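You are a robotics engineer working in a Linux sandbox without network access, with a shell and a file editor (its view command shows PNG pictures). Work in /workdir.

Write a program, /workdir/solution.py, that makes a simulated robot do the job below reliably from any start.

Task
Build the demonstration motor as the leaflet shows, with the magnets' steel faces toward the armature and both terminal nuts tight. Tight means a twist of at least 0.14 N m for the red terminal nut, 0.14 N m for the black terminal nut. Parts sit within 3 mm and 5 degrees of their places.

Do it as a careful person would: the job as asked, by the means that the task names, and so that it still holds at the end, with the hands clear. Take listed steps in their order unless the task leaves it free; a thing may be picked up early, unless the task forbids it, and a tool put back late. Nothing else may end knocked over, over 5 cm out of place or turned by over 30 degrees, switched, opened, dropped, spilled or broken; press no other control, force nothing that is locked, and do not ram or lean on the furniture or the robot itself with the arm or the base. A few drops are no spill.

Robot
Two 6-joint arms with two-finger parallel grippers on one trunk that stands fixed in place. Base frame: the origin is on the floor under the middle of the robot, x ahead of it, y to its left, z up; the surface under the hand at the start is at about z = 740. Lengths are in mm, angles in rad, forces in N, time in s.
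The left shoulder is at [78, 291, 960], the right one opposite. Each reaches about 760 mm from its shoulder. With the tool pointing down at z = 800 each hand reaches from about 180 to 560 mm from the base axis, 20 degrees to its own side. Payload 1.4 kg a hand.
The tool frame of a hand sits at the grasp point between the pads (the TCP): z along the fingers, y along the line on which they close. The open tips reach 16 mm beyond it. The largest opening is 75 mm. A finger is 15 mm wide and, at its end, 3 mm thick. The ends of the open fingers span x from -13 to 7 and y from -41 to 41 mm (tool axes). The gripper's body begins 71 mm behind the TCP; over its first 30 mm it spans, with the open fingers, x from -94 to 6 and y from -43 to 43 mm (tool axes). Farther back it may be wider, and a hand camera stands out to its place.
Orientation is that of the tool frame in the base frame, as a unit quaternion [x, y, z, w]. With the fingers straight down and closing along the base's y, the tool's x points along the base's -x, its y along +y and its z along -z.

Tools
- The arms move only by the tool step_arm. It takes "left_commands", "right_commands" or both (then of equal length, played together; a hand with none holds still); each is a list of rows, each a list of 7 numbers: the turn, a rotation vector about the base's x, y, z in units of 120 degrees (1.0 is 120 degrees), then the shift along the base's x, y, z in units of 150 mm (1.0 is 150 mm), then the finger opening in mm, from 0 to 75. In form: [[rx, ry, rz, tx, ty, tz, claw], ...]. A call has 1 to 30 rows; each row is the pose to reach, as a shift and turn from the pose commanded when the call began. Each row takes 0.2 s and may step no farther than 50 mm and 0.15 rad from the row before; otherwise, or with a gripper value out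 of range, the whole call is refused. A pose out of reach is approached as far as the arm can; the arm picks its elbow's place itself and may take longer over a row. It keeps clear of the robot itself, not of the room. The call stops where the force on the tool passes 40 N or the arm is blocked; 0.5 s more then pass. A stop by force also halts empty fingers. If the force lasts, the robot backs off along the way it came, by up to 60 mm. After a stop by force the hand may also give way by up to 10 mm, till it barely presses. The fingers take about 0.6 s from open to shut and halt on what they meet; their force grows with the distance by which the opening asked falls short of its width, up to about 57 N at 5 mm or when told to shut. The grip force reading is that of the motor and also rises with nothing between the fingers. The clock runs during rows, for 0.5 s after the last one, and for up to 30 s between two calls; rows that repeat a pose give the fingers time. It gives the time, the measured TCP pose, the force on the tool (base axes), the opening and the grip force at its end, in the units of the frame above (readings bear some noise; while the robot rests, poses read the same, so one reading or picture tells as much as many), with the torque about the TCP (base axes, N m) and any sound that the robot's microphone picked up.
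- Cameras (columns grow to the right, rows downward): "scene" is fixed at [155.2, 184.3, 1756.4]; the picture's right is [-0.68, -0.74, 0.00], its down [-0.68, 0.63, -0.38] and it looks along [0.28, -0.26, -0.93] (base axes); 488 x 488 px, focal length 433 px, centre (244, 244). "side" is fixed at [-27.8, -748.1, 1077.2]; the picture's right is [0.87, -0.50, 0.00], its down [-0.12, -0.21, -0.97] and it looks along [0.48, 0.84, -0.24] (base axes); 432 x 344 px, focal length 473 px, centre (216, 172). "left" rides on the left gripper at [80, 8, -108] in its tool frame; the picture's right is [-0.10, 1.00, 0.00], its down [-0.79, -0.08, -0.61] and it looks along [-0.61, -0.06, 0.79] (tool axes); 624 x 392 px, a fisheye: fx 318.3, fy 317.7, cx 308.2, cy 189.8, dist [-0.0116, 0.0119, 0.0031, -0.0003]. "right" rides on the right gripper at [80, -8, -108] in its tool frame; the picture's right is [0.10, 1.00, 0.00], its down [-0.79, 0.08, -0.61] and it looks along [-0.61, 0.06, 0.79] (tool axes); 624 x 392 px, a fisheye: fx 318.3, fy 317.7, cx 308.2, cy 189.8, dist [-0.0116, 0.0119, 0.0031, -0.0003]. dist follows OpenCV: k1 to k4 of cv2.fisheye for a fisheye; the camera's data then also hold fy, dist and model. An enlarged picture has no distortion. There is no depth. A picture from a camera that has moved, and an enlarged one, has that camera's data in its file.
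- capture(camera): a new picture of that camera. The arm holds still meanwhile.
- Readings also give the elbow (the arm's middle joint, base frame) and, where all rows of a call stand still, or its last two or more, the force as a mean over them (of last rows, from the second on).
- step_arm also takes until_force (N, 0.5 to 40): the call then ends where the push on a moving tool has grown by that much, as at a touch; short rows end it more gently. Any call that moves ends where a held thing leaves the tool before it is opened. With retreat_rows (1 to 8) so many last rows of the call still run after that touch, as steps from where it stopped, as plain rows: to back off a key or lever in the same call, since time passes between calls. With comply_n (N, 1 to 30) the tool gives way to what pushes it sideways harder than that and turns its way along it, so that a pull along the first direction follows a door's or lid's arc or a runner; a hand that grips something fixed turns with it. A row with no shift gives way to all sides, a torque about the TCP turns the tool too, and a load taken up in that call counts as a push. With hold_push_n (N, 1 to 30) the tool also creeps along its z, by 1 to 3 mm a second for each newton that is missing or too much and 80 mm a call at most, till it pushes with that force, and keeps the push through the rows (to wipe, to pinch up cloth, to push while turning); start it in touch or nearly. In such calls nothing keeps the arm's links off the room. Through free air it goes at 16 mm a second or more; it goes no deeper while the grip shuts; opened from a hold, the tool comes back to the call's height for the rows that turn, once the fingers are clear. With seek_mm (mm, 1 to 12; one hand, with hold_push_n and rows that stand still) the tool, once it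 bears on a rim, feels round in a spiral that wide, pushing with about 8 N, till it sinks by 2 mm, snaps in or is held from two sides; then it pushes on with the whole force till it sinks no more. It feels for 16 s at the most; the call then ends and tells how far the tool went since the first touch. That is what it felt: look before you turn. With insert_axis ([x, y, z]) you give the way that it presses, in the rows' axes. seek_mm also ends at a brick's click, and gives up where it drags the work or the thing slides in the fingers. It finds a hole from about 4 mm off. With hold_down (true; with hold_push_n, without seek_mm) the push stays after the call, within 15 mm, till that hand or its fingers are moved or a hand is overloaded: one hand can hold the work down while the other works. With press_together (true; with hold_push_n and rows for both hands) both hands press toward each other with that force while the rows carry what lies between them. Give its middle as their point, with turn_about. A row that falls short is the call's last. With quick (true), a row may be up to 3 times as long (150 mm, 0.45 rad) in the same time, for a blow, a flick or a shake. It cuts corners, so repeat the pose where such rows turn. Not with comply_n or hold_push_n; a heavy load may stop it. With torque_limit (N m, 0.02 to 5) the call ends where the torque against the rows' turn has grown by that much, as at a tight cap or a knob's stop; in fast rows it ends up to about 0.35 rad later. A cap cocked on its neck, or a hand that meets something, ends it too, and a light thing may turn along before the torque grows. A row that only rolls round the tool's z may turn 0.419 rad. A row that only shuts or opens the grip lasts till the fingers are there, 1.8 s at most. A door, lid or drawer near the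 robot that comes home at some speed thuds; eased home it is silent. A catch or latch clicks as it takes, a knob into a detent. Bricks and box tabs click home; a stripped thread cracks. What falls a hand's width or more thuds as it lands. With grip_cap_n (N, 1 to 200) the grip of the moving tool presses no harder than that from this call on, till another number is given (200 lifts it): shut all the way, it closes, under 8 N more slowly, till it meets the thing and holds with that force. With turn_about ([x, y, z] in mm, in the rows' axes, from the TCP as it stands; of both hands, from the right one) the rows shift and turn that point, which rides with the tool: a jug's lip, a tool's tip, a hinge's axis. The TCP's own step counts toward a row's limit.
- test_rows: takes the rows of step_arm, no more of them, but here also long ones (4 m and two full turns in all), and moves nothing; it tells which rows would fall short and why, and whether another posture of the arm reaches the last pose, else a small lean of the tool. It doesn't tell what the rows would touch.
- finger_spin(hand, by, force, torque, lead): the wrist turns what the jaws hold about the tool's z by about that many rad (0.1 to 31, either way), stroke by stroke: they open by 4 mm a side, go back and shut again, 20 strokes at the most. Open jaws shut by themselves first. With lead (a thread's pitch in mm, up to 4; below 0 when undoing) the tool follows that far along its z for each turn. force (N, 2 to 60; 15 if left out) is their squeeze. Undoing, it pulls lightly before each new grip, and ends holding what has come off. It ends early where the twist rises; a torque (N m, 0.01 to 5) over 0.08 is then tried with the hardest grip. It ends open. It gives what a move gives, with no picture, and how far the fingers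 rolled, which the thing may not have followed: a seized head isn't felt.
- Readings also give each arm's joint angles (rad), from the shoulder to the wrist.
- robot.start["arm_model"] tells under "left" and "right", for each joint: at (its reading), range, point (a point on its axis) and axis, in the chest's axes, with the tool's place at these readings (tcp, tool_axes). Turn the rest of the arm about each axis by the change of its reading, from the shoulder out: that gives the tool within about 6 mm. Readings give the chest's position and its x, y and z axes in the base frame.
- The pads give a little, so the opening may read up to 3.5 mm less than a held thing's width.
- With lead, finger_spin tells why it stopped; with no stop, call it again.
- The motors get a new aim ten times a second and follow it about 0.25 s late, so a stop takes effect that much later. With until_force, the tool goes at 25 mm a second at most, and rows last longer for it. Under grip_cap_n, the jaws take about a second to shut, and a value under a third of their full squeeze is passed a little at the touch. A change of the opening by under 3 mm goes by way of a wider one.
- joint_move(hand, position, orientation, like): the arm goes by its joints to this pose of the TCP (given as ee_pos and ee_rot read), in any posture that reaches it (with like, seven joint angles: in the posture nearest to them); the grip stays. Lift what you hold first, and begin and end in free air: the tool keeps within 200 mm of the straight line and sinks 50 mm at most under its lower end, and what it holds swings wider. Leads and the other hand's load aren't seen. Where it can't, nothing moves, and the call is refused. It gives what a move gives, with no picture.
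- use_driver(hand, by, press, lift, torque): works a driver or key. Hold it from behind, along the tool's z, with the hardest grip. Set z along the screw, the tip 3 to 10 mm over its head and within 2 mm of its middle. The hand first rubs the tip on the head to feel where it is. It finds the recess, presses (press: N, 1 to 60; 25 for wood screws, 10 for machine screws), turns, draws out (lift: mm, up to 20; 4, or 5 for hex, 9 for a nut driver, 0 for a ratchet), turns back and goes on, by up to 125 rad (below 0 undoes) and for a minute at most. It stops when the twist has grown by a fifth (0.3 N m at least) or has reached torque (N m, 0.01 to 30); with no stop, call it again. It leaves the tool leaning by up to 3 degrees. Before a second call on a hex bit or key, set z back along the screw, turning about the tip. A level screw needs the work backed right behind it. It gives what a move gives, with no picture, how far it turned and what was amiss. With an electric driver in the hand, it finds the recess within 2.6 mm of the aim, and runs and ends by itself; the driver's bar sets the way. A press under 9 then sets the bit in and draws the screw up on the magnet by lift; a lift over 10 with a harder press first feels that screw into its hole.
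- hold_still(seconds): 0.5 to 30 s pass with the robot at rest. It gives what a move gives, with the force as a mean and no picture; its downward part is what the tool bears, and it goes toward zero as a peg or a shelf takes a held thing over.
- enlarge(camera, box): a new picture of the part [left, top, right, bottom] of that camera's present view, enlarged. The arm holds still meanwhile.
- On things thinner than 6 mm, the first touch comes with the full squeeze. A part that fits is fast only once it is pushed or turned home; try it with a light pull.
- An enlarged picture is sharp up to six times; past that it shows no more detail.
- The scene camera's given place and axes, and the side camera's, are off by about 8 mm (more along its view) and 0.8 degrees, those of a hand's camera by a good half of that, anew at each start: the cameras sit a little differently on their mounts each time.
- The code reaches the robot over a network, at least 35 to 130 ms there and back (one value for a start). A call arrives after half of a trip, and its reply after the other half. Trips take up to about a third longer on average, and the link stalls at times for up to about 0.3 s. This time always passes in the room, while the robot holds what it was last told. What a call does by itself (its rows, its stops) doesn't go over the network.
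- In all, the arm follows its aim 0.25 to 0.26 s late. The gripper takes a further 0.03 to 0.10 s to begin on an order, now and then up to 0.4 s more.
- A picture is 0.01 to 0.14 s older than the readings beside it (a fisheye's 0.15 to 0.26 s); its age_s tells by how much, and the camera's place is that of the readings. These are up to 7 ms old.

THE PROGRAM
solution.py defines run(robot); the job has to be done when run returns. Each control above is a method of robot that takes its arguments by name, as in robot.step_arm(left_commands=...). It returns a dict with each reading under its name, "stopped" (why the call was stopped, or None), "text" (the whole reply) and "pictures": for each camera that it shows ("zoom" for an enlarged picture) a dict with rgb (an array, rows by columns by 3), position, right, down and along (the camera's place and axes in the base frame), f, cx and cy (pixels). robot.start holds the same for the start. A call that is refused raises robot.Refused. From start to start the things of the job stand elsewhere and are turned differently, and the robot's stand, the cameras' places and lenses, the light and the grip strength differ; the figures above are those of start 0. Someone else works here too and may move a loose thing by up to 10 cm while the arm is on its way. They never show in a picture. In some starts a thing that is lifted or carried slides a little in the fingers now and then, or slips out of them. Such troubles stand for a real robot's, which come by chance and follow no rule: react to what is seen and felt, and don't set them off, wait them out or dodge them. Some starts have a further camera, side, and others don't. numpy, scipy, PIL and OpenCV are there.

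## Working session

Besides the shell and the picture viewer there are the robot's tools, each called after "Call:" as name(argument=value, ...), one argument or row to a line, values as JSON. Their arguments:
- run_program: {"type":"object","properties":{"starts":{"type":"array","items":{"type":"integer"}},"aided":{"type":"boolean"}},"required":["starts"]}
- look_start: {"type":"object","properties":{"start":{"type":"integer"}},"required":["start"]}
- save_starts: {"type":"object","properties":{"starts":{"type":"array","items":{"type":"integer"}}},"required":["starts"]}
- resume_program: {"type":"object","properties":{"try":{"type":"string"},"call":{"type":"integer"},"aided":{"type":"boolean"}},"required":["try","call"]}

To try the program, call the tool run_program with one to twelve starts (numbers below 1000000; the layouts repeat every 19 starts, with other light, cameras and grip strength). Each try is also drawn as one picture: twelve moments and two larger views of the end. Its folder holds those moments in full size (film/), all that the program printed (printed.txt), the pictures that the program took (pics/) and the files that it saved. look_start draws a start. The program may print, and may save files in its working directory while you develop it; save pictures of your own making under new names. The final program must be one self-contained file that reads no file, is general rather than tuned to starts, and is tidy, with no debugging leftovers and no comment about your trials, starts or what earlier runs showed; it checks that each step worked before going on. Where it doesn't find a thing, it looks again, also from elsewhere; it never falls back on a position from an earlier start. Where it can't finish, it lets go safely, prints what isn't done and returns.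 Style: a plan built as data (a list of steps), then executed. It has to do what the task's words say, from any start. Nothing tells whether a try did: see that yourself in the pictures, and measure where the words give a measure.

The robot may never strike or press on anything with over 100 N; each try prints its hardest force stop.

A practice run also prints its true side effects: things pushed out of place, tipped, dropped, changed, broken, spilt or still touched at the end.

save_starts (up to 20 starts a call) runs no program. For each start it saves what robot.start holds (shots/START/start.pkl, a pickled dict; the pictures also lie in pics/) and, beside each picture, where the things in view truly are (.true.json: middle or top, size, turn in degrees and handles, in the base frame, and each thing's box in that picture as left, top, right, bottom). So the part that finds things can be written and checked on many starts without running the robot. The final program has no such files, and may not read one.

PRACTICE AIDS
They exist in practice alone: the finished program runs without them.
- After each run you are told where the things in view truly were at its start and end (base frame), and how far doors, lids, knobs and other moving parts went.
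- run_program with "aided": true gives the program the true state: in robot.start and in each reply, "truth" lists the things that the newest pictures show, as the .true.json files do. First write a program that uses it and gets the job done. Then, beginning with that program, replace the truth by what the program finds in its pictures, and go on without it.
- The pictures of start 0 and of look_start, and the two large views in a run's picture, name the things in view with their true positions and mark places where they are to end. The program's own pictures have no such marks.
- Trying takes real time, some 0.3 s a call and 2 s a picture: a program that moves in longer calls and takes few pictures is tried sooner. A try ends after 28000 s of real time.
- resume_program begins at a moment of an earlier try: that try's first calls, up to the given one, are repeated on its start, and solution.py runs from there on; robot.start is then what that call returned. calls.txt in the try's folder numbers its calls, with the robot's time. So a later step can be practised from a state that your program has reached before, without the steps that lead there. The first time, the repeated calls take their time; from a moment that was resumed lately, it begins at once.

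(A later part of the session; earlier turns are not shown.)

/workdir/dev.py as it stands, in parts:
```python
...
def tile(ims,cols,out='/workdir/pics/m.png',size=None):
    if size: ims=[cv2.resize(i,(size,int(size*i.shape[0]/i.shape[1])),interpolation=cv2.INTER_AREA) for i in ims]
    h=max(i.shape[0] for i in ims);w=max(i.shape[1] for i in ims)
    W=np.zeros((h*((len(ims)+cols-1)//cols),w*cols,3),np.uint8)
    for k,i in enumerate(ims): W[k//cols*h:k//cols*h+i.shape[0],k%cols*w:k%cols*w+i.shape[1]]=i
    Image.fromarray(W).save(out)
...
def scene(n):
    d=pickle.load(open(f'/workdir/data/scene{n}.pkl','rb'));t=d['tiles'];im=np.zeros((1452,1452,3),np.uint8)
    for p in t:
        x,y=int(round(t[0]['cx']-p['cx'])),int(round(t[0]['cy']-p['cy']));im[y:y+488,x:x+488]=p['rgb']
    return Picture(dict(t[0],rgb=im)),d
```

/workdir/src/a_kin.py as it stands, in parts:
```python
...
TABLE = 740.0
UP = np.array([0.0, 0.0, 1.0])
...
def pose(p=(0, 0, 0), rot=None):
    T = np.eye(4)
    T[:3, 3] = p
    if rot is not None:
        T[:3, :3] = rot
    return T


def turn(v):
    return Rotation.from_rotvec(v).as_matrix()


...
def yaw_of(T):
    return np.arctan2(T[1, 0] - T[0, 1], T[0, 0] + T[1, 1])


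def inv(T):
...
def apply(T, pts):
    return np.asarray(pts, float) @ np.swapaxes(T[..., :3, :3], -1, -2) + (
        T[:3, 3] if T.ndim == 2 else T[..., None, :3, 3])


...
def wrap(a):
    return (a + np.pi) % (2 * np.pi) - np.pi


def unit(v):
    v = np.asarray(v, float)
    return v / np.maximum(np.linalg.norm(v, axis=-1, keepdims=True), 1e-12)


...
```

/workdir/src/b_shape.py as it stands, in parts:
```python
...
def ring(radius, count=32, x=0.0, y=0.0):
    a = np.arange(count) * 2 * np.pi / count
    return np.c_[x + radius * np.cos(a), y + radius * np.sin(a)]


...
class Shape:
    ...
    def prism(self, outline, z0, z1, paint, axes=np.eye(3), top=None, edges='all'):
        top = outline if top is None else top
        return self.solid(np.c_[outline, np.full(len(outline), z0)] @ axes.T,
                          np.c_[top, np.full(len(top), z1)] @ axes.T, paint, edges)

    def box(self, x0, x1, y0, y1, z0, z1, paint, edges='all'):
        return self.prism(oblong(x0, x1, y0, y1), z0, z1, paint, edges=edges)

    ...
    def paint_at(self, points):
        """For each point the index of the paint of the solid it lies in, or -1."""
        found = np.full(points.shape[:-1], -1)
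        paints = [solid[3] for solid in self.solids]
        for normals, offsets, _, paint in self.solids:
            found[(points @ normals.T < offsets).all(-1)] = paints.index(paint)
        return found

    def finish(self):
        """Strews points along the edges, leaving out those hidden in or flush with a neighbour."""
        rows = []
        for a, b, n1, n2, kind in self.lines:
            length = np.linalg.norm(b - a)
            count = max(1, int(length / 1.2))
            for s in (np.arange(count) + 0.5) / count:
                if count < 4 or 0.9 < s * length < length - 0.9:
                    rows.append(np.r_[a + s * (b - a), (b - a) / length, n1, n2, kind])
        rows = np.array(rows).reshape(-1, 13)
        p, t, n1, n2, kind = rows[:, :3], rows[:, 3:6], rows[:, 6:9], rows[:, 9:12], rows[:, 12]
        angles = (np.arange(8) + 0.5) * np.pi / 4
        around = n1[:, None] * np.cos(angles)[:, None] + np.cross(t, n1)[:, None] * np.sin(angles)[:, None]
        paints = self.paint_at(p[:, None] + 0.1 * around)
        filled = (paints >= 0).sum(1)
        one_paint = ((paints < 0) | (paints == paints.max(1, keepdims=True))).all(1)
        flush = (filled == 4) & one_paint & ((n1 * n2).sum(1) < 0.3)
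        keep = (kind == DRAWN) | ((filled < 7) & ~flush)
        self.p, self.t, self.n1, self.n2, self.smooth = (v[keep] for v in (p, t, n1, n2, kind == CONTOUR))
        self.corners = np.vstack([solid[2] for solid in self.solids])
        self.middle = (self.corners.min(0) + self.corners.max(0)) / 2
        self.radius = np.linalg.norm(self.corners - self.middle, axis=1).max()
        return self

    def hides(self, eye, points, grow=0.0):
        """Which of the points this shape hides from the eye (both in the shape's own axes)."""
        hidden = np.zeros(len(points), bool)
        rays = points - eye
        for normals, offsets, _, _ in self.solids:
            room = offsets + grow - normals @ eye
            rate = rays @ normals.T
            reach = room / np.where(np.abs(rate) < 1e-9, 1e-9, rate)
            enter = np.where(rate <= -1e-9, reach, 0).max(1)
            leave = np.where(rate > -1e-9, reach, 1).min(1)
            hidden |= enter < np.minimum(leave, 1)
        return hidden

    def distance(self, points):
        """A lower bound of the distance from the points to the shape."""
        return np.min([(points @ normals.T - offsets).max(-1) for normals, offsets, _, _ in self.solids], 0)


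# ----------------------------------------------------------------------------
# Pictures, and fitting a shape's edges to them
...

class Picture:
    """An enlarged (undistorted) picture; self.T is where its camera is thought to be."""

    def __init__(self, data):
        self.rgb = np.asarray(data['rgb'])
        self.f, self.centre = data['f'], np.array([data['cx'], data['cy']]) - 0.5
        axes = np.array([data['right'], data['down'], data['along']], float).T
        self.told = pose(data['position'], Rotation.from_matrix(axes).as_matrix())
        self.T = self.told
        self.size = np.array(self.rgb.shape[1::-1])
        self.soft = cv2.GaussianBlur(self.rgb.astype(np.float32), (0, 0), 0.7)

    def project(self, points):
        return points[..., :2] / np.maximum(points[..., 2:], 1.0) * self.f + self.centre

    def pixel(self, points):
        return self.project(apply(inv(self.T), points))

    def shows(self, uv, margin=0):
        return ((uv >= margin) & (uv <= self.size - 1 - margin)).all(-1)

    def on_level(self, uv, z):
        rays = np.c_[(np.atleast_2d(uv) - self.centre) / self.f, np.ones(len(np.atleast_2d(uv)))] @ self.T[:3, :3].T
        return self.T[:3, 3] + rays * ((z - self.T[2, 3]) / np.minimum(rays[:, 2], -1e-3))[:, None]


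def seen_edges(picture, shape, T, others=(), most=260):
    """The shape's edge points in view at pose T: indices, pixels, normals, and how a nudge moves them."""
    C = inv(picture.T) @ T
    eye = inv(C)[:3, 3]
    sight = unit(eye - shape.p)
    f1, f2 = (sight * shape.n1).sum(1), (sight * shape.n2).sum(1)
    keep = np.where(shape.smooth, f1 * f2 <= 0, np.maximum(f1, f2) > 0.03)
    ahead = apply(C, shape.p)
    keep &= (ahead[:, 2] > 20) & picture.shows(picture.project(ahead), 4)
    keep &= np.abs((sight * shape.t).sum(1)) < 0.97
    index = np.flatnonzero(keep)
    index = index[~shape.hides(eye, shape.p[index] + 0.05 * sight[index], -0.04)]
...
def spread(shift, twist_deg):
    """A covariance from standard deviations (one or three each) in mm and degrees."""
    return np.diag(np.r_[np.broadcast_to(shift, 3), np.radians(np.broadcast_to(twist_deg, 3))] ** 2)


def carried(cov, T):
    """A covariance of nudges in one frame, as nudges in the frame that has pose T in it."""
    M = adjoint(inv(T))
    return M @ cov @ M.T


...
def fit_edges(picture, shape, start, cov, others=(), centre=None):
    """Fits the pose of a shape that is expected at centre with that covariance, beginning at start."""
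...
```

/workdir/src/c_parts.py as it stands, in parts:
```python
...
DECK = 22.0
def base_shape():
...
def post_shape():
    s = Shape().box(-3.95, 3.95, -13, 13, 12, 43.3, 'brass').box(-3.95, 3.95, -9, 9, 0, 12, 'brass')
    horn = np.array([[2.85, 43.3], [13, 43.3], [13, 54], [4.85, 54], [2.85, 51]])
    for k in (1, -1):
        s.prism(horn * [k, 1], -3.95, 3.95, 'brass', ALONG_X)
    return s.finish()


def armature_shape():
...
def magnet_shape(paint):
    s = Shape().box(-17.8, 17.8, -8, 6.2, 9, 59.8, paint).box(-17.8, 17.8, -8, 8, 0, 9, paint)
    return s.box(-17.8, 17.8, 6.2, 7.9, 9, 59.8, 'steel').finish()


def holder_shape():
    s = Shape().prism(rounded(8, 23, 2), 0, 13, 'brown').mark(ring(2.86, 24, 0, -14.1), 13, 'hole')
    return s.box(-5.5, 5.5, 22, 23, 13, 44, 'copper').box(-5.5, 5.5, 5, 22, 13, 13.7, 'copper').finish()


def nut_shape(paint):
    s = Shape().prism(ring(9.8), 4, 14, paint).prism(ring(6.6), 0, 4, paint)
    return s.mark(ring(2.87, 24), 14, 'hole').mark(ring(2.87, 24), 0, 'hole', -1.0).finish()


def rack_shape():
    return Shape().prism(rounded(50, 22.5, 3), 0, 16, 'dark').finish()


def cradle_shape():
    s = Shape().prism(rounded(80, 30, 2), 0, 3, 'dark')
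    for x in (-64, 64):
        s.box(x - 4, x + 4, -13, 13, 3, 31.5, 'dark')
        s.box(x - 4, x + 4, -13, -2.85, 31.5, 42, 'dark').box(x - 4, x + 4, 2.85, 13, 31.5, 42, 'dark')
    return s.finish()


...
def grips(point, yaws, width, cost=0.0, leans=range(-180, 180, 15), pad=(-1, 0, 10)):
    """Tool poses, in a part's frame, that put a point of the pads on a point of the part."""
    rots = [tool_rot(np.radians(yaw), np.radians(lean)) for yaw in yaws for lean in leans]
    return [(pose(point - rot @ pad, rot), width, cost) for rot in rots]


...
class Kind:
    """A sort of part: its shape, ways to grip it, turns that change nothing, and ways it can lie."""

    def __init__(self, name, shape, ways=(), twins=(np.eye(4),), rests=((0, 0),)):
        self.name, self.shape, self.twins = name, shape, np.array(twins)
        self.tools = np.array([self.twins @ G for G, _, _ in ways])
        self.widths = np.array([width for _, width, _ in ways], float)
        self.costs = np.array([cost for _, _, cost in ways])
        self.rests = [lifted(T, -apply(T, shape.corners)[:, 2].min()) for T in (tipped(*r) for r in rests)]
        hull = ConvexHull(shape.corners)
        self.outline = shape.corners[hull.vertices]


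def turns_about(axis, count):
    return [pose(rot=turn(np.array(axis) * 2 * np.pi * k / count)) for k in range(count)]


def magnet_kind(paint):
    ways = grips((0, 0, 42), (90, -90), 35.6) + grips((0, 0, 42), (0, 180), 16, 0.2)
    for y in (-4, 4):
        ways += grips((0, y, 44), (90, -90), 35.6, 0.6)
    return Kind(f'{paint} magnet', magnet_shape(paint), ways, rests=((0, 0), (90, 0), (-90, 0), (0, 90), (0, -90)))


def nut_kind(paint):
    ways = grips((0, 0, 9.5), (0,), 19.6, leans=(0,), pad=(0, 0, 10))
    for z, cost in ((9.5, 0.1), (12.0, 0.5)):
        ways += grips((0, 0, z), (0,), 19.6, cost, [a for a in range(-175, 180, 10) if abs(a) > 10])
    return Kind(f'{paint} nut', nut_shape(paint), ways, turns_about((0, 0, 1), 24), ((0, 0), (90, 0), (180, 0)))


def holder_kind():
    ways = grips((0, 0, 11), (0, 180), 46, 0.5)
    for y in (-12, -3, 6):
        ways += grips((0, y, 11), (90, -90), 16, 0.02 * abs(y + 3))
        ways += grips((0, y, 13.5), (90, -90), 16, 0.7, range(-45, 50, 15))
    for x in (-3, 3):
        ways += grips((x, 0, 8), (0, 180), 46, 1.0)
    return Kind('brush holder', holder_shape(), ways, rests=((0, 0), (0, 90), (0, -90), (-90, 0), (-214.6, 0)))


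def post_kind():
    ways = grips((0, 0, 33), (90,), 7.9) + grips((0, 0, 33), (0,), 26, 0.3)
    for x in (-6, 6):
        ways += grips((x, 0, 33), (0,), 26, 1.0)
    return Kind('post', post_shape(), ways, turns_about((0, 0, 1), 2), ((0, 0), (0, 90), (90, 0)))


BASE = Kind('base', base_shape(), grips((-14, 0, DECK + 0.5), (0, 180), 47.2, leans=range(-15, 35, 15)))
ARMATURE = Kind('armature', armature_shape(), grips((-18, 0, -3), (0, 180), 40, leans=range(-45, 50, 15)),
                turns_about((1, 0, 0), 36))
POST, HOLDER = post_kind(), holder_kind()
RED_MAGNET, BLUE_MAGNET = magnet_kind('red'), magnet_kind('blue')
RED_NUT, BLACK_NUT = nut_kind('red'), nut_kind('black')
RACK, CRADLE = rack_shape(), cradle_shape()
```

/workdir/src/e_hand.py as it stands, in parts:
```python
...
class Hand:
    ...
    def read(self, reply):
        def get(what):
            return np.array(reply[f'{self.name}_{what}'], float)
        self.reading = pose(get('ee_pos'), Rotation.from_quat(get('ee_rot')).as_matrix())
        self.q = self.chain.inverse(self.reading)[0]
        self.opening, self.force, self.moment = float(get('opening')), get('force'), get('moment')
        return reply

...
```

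View /workdir/pics/m.png

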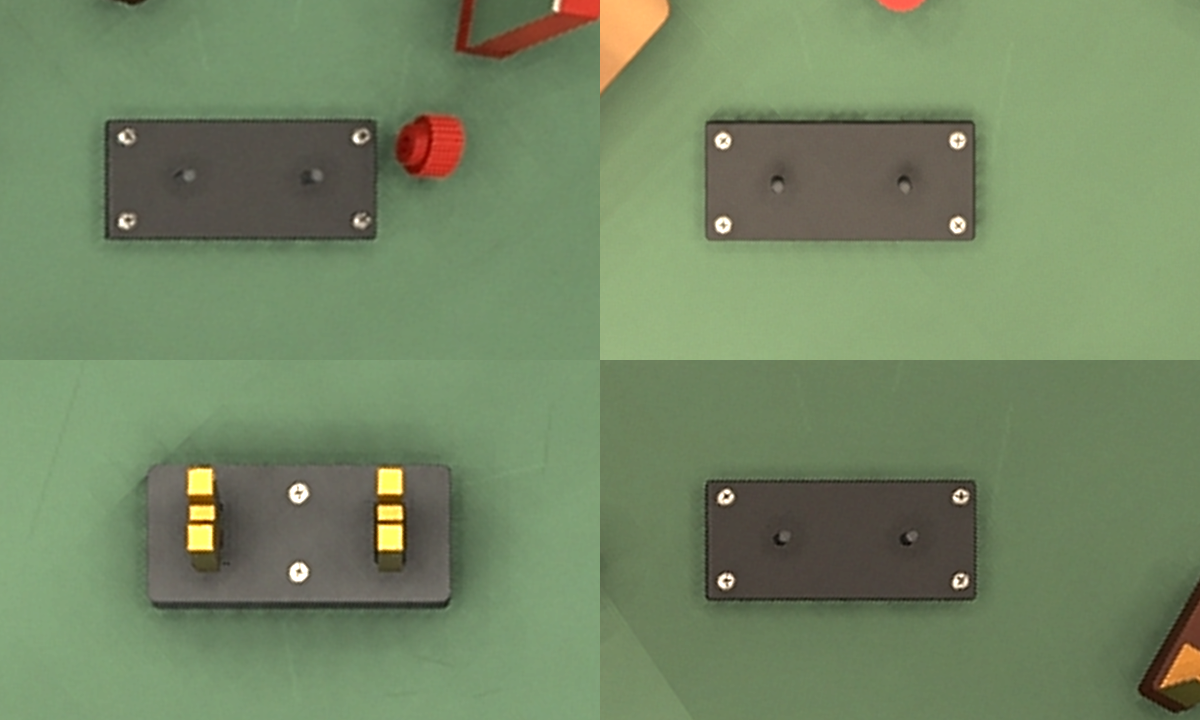

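```bash
cd /workdir; python3 - <<'E'
s=open('src/b_shape.py').read()
s=s.replace("""        self.radius = np.linalg.norm(self.corners - self.middle, axis=1).max()
        return self
""","""        self.radius = np.linalg.norm(self.corners - self.middle, axis=1).max()
        self.skin = self.strew_skin()
        return self

    def strew_skin(self, count=260):
        \"\"\"For each paint: points on the open surface, their normals, and the area that each stands for.\"\"\"
        rng, skin = np.random.default_rng(0), {}
        faces = self.faces + self.marks
        for paint in sorted({face[2] for face in faces}):
            pieces = [(P[0], P[i], P[i + 1], n) for P, n, own in faces if own == paint for i in range(1, len(P) - 1)]
            a, b, c, n = (np.array(v) for v in zip(*pieces))
            area = np.cumsum(np.linalg.norm(np.cross(b - a, c - a), axis=1) / 2)
            k = np.searchsorted(area, (np.arange(count) + 0.5) / count * area[-1])
            s, t = np.sort(rng.random((count, 2)), axis=1).T[..., None]
            points = s * a[k] + (t - s) * b[k] + (1 - t) * c[k]
            bare = self.paint_at(points + 0.1 * n[k]) < 0
            for P, _, own in self.marks:
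                if own != paint:
                    bare &= ((points < P.min(0) - 0.01) | (points > P.max(0) + 0.01)).any(1)
            skin[paint] = points[bare], n[k][bare], area[-1] / count
        return skin
""")
s=s.replace('''class Picture:
    """An enlarged (undistorted) picture; self.T is where its camera is thought to be."""
''','''# How each paint can look: middles and widths in log red / green, log blue / green and log brightness,
# all counted from the table's green. Tops, sides and glare differ, and bare metal mirrors its surroundings.
GREEN = np.array([-0.18, -0.29, 0.0])
PAINTS = {
    'table': [(0, 0, -0.1, .035, .035, .35)],
    'paper': [(.27, .1, .35, .08, .1, .3)],
    'wood': [(.52, -.16, 0, .06, .06, .3), (.44, -.22, -.55, .08, .08, .3)],
    'hole': [(.52, -.15, -.7, .12, .18, .35), (.6, .05, -1.8, .6, .15, .5)],
    'red': [(1.1, .05, -.7, .22, .09, .4), (.65, .12, .15, .2, .06, .3), (.8, -.05, -.9, .2, .05, .35)],
    'blue': [(-.1, .65, -.6, .15, .2, .4), (.15, .45, .2, .08, .12, .35)],
    'black': [(.25, .15, -.7, .05, .05, .3), (.03, -.02, -1.25, .08, .08, .3), (.3, 0, -1.3, .12, .12, .4)],
    'dark': [(.24, .17, -.55, .06, .06, .35), (.05, 0, -1.1, .08, .08, .3)],
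    'brown': [(.64, .03, -.7, .09, .05, .3), (.52, -.08, -1.25, .16, .07, .3), (.85, 0, -.9, .1, .1, .3)],
    'copper': [(.61, -.45, 0, .08, .12, .35), (.82, -.5, -.8, .15, .25, .4), (.3, -.4, -.65, .1, .18, .25)],
    'brass': [(.43, -.5, .3, .06, .15, .35), (.4, -.55, -.65, .13, .25, .35), (.3, -.15, -.9, .06, .12, .25)],
    'steel': [(.03, 0, -.4, .06, .05, .17), (.24, .17, .1, .06, .06, .5), (.48, -.15, -.45, .1, .1, .3)],
    'iron': [(.21, .17, -.35, .06, .05, .35)],
}


class Picture:
    """An enlarged (undistorted) picture; self.T is where its camera is thought to be."""
''')
s=s.replace('''        self.soft = cv2.GaussianBlur(self.rgb.astype(np.float32), (0, 0), 0.7)
''','''        self.soft = cv2.GaussianBlur(self.rgb.astype(np.float32), (0, 0), 0.7)
        self.tints, self.likeness = None, {}

    def balanced(self):
        """The picture's tints, with the camera's cast and exposure taken out by the table and the wood."""
        r, g, b = np.moveaxis(np.log(self.soft + 8), -1, 0)
        tints = np.stack([r - g, b - g, g], -1) - GREEN.astype(np.float32)
        some = tints[::4, ::4].reshape(-1, 3)
        misses = np.vstack([some - PAINTS[paint][0][:3] for paint in ('table', 'wood')])
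        misses = misses[np.abs(misses[:, :2]).max(1) < 0.11]
        cast = np.percentile(misses, (50, 50, 60), axis=0).diagonal() if len(misses) > 50 else (0, 0, g.mean())
        return tints - np.float32(cast)

    def like(self, paint):
        """For each pixel, from 0 to 1, how much it looks like this paint."""
        if self.tints is None:
            self.tints = self.balanced()
        if paint not in self.likeness:
            far = np.min([cv2.transform(((self.tints - look[:3]) / look[3:]) ** 2, np.ones((1, 3)))
                          for look in np.float32(PAINTS[paint])], 0)
            self.likeness[paint] = 1 / (1 + (far / 7) ** 3)
        return self.likeness[paint]

    def like_at(self, paint, uv):
        i, j = (np.clip(uv[..., k] + 0.5, 0, self.size[k] - 1).astype(int) for k in (0, 1))
        return self.like(paint)[j, i]
''')
s+='''

def paint_match(picture, shape, T, others=()):
    """From 0 to 1, how well the picture's colours are those of the shape at T; small patches count for more."""
    eye, total, weight = apply(inv(T), picture.T[:3, 3]), 0.0, 1e-9
    for paint, (points, normals, area) in shape.skin.items():
        sight = unit(eye - points)
        facing, uv = (sight * normals).sum(1), picture.pixel(apply(T, points))
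        index = np.flatnonzero((facing > 0) & picture.shows(uv))
        for other, place, grow in [(shape, T, -0.04), *others]:
            relative = inv(place) @ T
            index = index[~other.hides(apply(relative, eye), apply(relative, (points + 0.3 * sight)[index]), grow)]
        if len(index):
            share = (area * facing[index].sum()) ** 0.4
            total += share * np.average(picture.like_at(paint, uv[index]), weights=facing[index])
            weight += share
    return total / weight
'''
open('src/b_shape.py','w').write(s)
s=open('src/c_parts.py').read()
s=s.replace('''def cradle_shape():''','''def plate_shape():
    s = Shape().box(-45, 45, -20, 20, 0, 3, 'dark')
    return s.prism(ring(2.2, 12, -21), 3, 12, 'dark').prism(ring(2.2, 12, 21), 3, 12, 'dark').finish()


def cradle_shape():''')
s=s.replace('''    """A sort of part: its shape, ways to grip it, turns that change nothing, and ways it can lie."""

    def __init__(self, name, shape, ways=(), twins=(np.eye(4),), rests=((0, 0),)):
        self.name, self.shape, self.twins = name, shape, np.array(twins)
''','''    """A sort of thing: its shape, its telling paint, ways to grip it, turns that change nothing, ways it can lie."""

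    def __init__(self, name, shape, paint, ways=(), twins=(np.eye(4),), rests=((0, 0),), perch=None):
        self.name, self.shape, self.paint, self.twins = name, shape, paint, np.array(twins)
''')
s=s.replace('''        hull = ConvexHull(shape.corners)
        self.outline = shape.corners[hull.vertices]
''','''        self.perches = [] if perch is None else [pose((0, 0, perch))]
''')
s=s.replace("magnet_shape(paint), ways, rests=((0, 0), (90, 0), (-90, 0), (0, 90), (0, -90)))","magnet_shape(paint), paint, ways,\n                rests=((0, 0), (90, 0), (-90, 0), (0, 90), (0, -90)))")
s=s.replace("nut_shape(paint), ways, turns_about((0, 0, 1), 24), ((0, 0), (90, 0), (180, 0)))","nut_shape(paint), paint, ways, turns_about((0, 0, 1), 24),\n                ((0, 0), (90, 0), (180, 0)))")
s=s.replace("holder_shape(), ways, rests=((0, 0), (0, 90), (0, -90), (-90, 0), (-214.6, 0)))","holder_shape(), 'brown', ways,\n                rests=((0, 0), (0, 90), (0, -90), (-90, 0), (-214.6, 0)))")
s=s.replace("post_shape(), ways, turns_about((0, 0, 1), 2), ((0, 0), (0, 90), (90, 0)))","post_shape(), 'brass', ways, turns_about((0, 0, 1), 2), ((0, 0), (0, 90), (90, 0)), 4.0)")
s=s.replace("BASE = Kind('base', base_shape(), grips","BASE = Kind('base', base_shape(), 'wood', grips")
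s=s.replace("armature_shape(), grips((-18, 0, -3), (0, 180), 40, leans=range(-45, 50, 15)),\n                turns_about((1, 0, 0), 36))","armature_shape(), 'copper',\n                grips((-18, 0, -3), (0, 180), 40, leans=range(-45, 50, 15)), turns_about((1, 0, 0), 36), perch=34.0)")
s=s.replace("RACK, CRADLE = rack_shape(), cradle_shape()","RACK = Kind('rack', rack_shape(), 'dark', twins=turns_about((0, 0, 1), 2))\nPLATE = Kind('plate', plate_shape(), 'dark', twins=turns_about((0, 0, 1), 2))\nCRADLE = Kind('cradle', cradle_shape(), 'dark')")
s=s.replace("""        self.tools = np.array([self.twins @ G for G, _, _ in ways])""","""        self.tools = np.array([self.twins @ G for G, _, _ in ways])""")
open('src/c_parts.py','w').write(s)
E
cat > src/d_search.py <<'E'


# ----------------------------------------------------------------------------
# Finding things in a picture
# ----------------------------------------------------------------------------

def level_spread(T, across, height, tip_deg, yaw_deg):
    """A covariance for a thing at T that is given along the level and the vertical."""
    return carried(spread((across, across, height), (tip_deg, tip_deg, yaw_deg)), pose(rot=T[:3, :3]))


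def judged(picture, shape, fit, others):
    """The fit, with its worth: how well edges and colours agree with it."""
    fit.worth = fit.share * paint_match(picture, shape, fit.T, others) * min(1.0, fit.count / 25)
    return fit


def cover(picture, shape, poses):
    """For many poses: the area that the shape's paints account for in the picture, less the area they don't."""
    C, total = inv(picture.T) @ poses, 0.0
    eye = inv(C)[:, None, :3, 3]
    for paint, (points, normals, area) in shape.skin.items():
        step = 2 if paint == shape.faces[0][2] else 4
        points, normals = points[::step], normals[::step]
        facing = np.maximum((unit(eye - points) * normals).sum(-1), 0)
        uv = picture.project(apply(C, points))
        total = total + step * area * (facing * picture.shows(uv) * (picture.like_at(paint, uv) - 0.45)).sum(1)
    return total


def spots_of(picture, kind, allowed, count):
    """The pixels round which most of the kind's telling paint is seen."""
    scale = picture.f / (picture.T[2, 3] - TABLE) * kind.shape.radius
    shrink = max(1, int(scale / 12))
    small = cv2.resize(picture.like(kind.paint) * allowed, None, fx=1 / shrink, fy=1 / shrink,
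                       interpolation=cv2.INTER_AREA)
    mass, spots = cv2.GaussianBlur(small, (0, 0), 0.3 * scale / shrink), []
    while len(spots) < count and mass.max() > 0.04:
        j, i = np.unravel_index(mass.argmax(), mass.shape)
        spots.append((np.array([i, j]) + 0.5) * shrink - 0.5)
        cv2.circle(mass, (int(i), int(j)), int(0.9 * scale / shrink) + 1, 0, -1)
    return spots


def rough_poses(picture, kind, spot, floor):
    """Poses of a kind near a pixel that fit its colours: one for each way to lie and each half turn."""
    rng, found = np.random.default_rng(0), []
    radius = kind.shape.radius
    for rest in kind.rests + kind.perches:
        middle = apply(rest, kind.shape.skin[kind.paint][0].mean(0))
        centre = picture.on_level(spot, floor + middle[2])[0, :2]

        def poses(v):
            T = np.tile(np.eye(4), (len(v), 1, 1))
            T[:, :3, :3] = turn(np.outer(v[:, 2], UP))
            T[:, :3, 3] = np.c_[v[:, :2], np.full(len(v), floor)]
            return T @ pose((-middle[0], -middle[1], 0)) @ rest

        def climb(v):
            for width in (0.2, 0.12, 0.07, 0.035):
                tries = np.vstack([v, v + rng.normal(size=(50, 3)) * width * [radius, radius, 1.3]])
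                score = cover(picture, kind.shape, poses(tries))
                v = tries[score.argmax()]
            found.append((score.max(), poses(v[None])[0]))
            return v

        tries = np.c_[centre + rng.normal(size=(400, 2)) * 0.16 * radius, np.linspace(0, 2 * np.pi, 400)]
        best = climb(tries[cover(picture, kind.shape, poses(tries)).argmax()])
        if not any(np.allclose((rest @ twin @ inv(rest))[:2, :2], -np.eye(2)) for twin in kind.twins):
            climb(best + [0, 0, np.pi])
    return found


def overlap(shape, T, other, place):
    """The share of a shape's surface that lies well inside another shape."""
    points = np.vstack([skin[0][::3] for skin in shape.skin.values()])
    return (other.distance(apply(inv(place) @ T, points)) < -1.0).mean()


def search(picture, kind, allowed, others, floor, count=6):
    """Fits of a kind to the allowed parts of a picture, the best first; floor(point) is what it may lie on."""
    fits = []
    for spot in spots_of(picture, kind, allowed, count):
        rough = rough_poses(picture, kind, spot, floor(picture.on_level(spot, TABLE + DECK)[0]))
        top = max(score for score, _ in rough)
        for score, T in sorted(rough, key=lambda item: -item[0])[:5]:
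            if score > max(0.0, 0.45 * top):
                cov = level_spread(T, 1.2 + 0.025 * kind.shape.radius, 0.4, 0.3, 4.0)
                fits.append(judged(picture, kind.shape, fit_edges(picture, kind.shape, T, cov, others), others))
    return sorted(fits, key=lambda fit: -fit.worth)
E
cat > t2.py <<'E'
exec(open('/workdir/dev.py').read())
S,cams=pickle.load(open('/workdir/data/colours.pkl','rb'))
K={'motor base':BASE,'armature':ARMATURE,'bearing post':POST,'red field magnet':RED_MAGNET,'blue field magnet':BLUE_MAGNET,'brush holder':HOLDER,'red terminal nut':RED_NUT,'black terminal nut':BLACK_NUT,'x':RACK,'y':PLATE}
for n in map(int,sys.argv[1:]):
    p,d=scene(n);p.T=cams[n];t0=time.time()
    uv=np.moveaxis(np.mgrid[:1452,:1452][::-1],0,-1).reshape(-1,2);P=p.on_level(uv,760).reshape(1452,1452,3)
    allowed=((P[...,0]>260)&(np.abs(P[...,1]+80)<490)&((P[...,0]<690)|((P[...,1]<-240)&(P[...,0]<770)))).astype(np.float32)
    for name,k in K.items():
        fits=search(p,k,allowed,[],lambda q:740.,2 if k is BASE else 6)
        tr=[t for t in d['truth'] if t['name']==name];out=[]
        for f in fits[:6]:
            c=apply(f.T,k.shape.middle);tag='-'
            for t in tr:
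                if np.linalg.norm(c[:2]-t['centre'][:2])<9:
                    e=np.degrees(wrap(yaw_of(f.T)-np.radians(t['yaw'])))
                    tag='rest' if f.T[2,2]<.9 else 'OK' if 'nut' in name or abs(e)<10 or (k is POST and abs(e)>170) else 'yaw'
            out.append(f'{tag}:{f.worth:.2f}')
        print(n,k.name.ljust(12),' '.join(out))
    print(time.time()-t0)
E
python3 t2.py 22 34 38
```

```text
22 base         OK:0.87 OK:0.87 -:0.11 -:0.09
22 armature     -:0.19 -:0.17
22 post         -:0.41 -:0.40 -:0.32 -:0.32 -:0.32 -:0.27
22 red magnet   OK:0.83 -:0.42 -:0.37 -:0.37 -:0.36 -:0.34
22 blue magnet  OK:0.79 -:0.35 -:0.33 -:0.32 -:0.32 -:0.26
22 brush holder OK:0.81 OK:0.81 -:0.36 -:0.30 -:0.26 rest:0.26
22 red nut      -:0.56 -:0.47 -:0.47 -:0.43 -:0.43 -:0.41
22 black nut    -:0.16 -:0.16 -:0.16 -:0.15 -:0.14 -:0.14
22 rack         -:0.56 -:0.49 -:0.34 -:0.34 -:0.29 -:0.16
22 plate        -:0.80 -:0.49 -:0.44 -:0.33 -:0.32 -:0.30
6.806236267089844
34 base         OK:0.81 yaw:0.36 yaw:0.35 -:0.05
34 armature     -:0.08 -:0.07 -:0.07 -:0.07 -:0.06 -:0.06
34 post         OK:0.63 OK:0.62 OK:0.61 OK:0.60 -:0.25 -:0.24
34 red magnet   -:0.32 -:0.21 -:0.18 -:0.15 -:0.14 -:0.13
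34 blue magnet  OK:0.86 OK:0.86 -:0.23 -:0.22 -:0.22 -:0.20
34 brush holder OK:0.86 OK:0.74 -:0.32 rest:0.31 -:0.29 -:0.27
34 red nut      OK:0.81 -:0.55 -:0.43 rest:0.42 -:0.42 rest:0.42
34 black nut    -:0.22 -:0.22 -:0.18 -:0.17 -:0.16 -:0.16
34 rack         -:0.37 -:0.26 -:0.24 -:0.24 -:0.23 -:0.09
34 plate        -:0.88 -:0.23 -:0.18 -:0.17 -:0.08 -:0.07
6.932610273361206
38 base         OK:0.86 OK:0.86 yaw:0.38 yaw:0.38
38 armature     -:0.08 -:0.07 -:0.06 -:0.05
38 post         -:0.34 -:0.32 -:0.27 -:0.26 -:0.26 -:0.26
38 red magnet   -:0.18 -:0.18 -:0.17 -:0.16 -:0.15 -:0.15
38 blue magnet  OK:0.67 rest:0.34 -:0.26 -:0.24 -:0.23 -:0.23
38 brush holder OK:0.84 OK:0.72 rest:0.35 rest:0.30 -:0.30 rest:0.26
38 red nut      OK:0.85 -:0.56 -:0.56 -:0.54 -:0.47 rest:0.47
38 black nut    -:0.20 -:0.16 -:0.14 -:0.12 -:0.12 -:0.10
38 rack         -:0.36 -:0.24 -:0.23 -:0.18 -:0.16 -:0.15
38 plate        -:0.82 -:0.19 -:0.19 -:0.18 -:0.16 -:0.08
6.960818529129028
```

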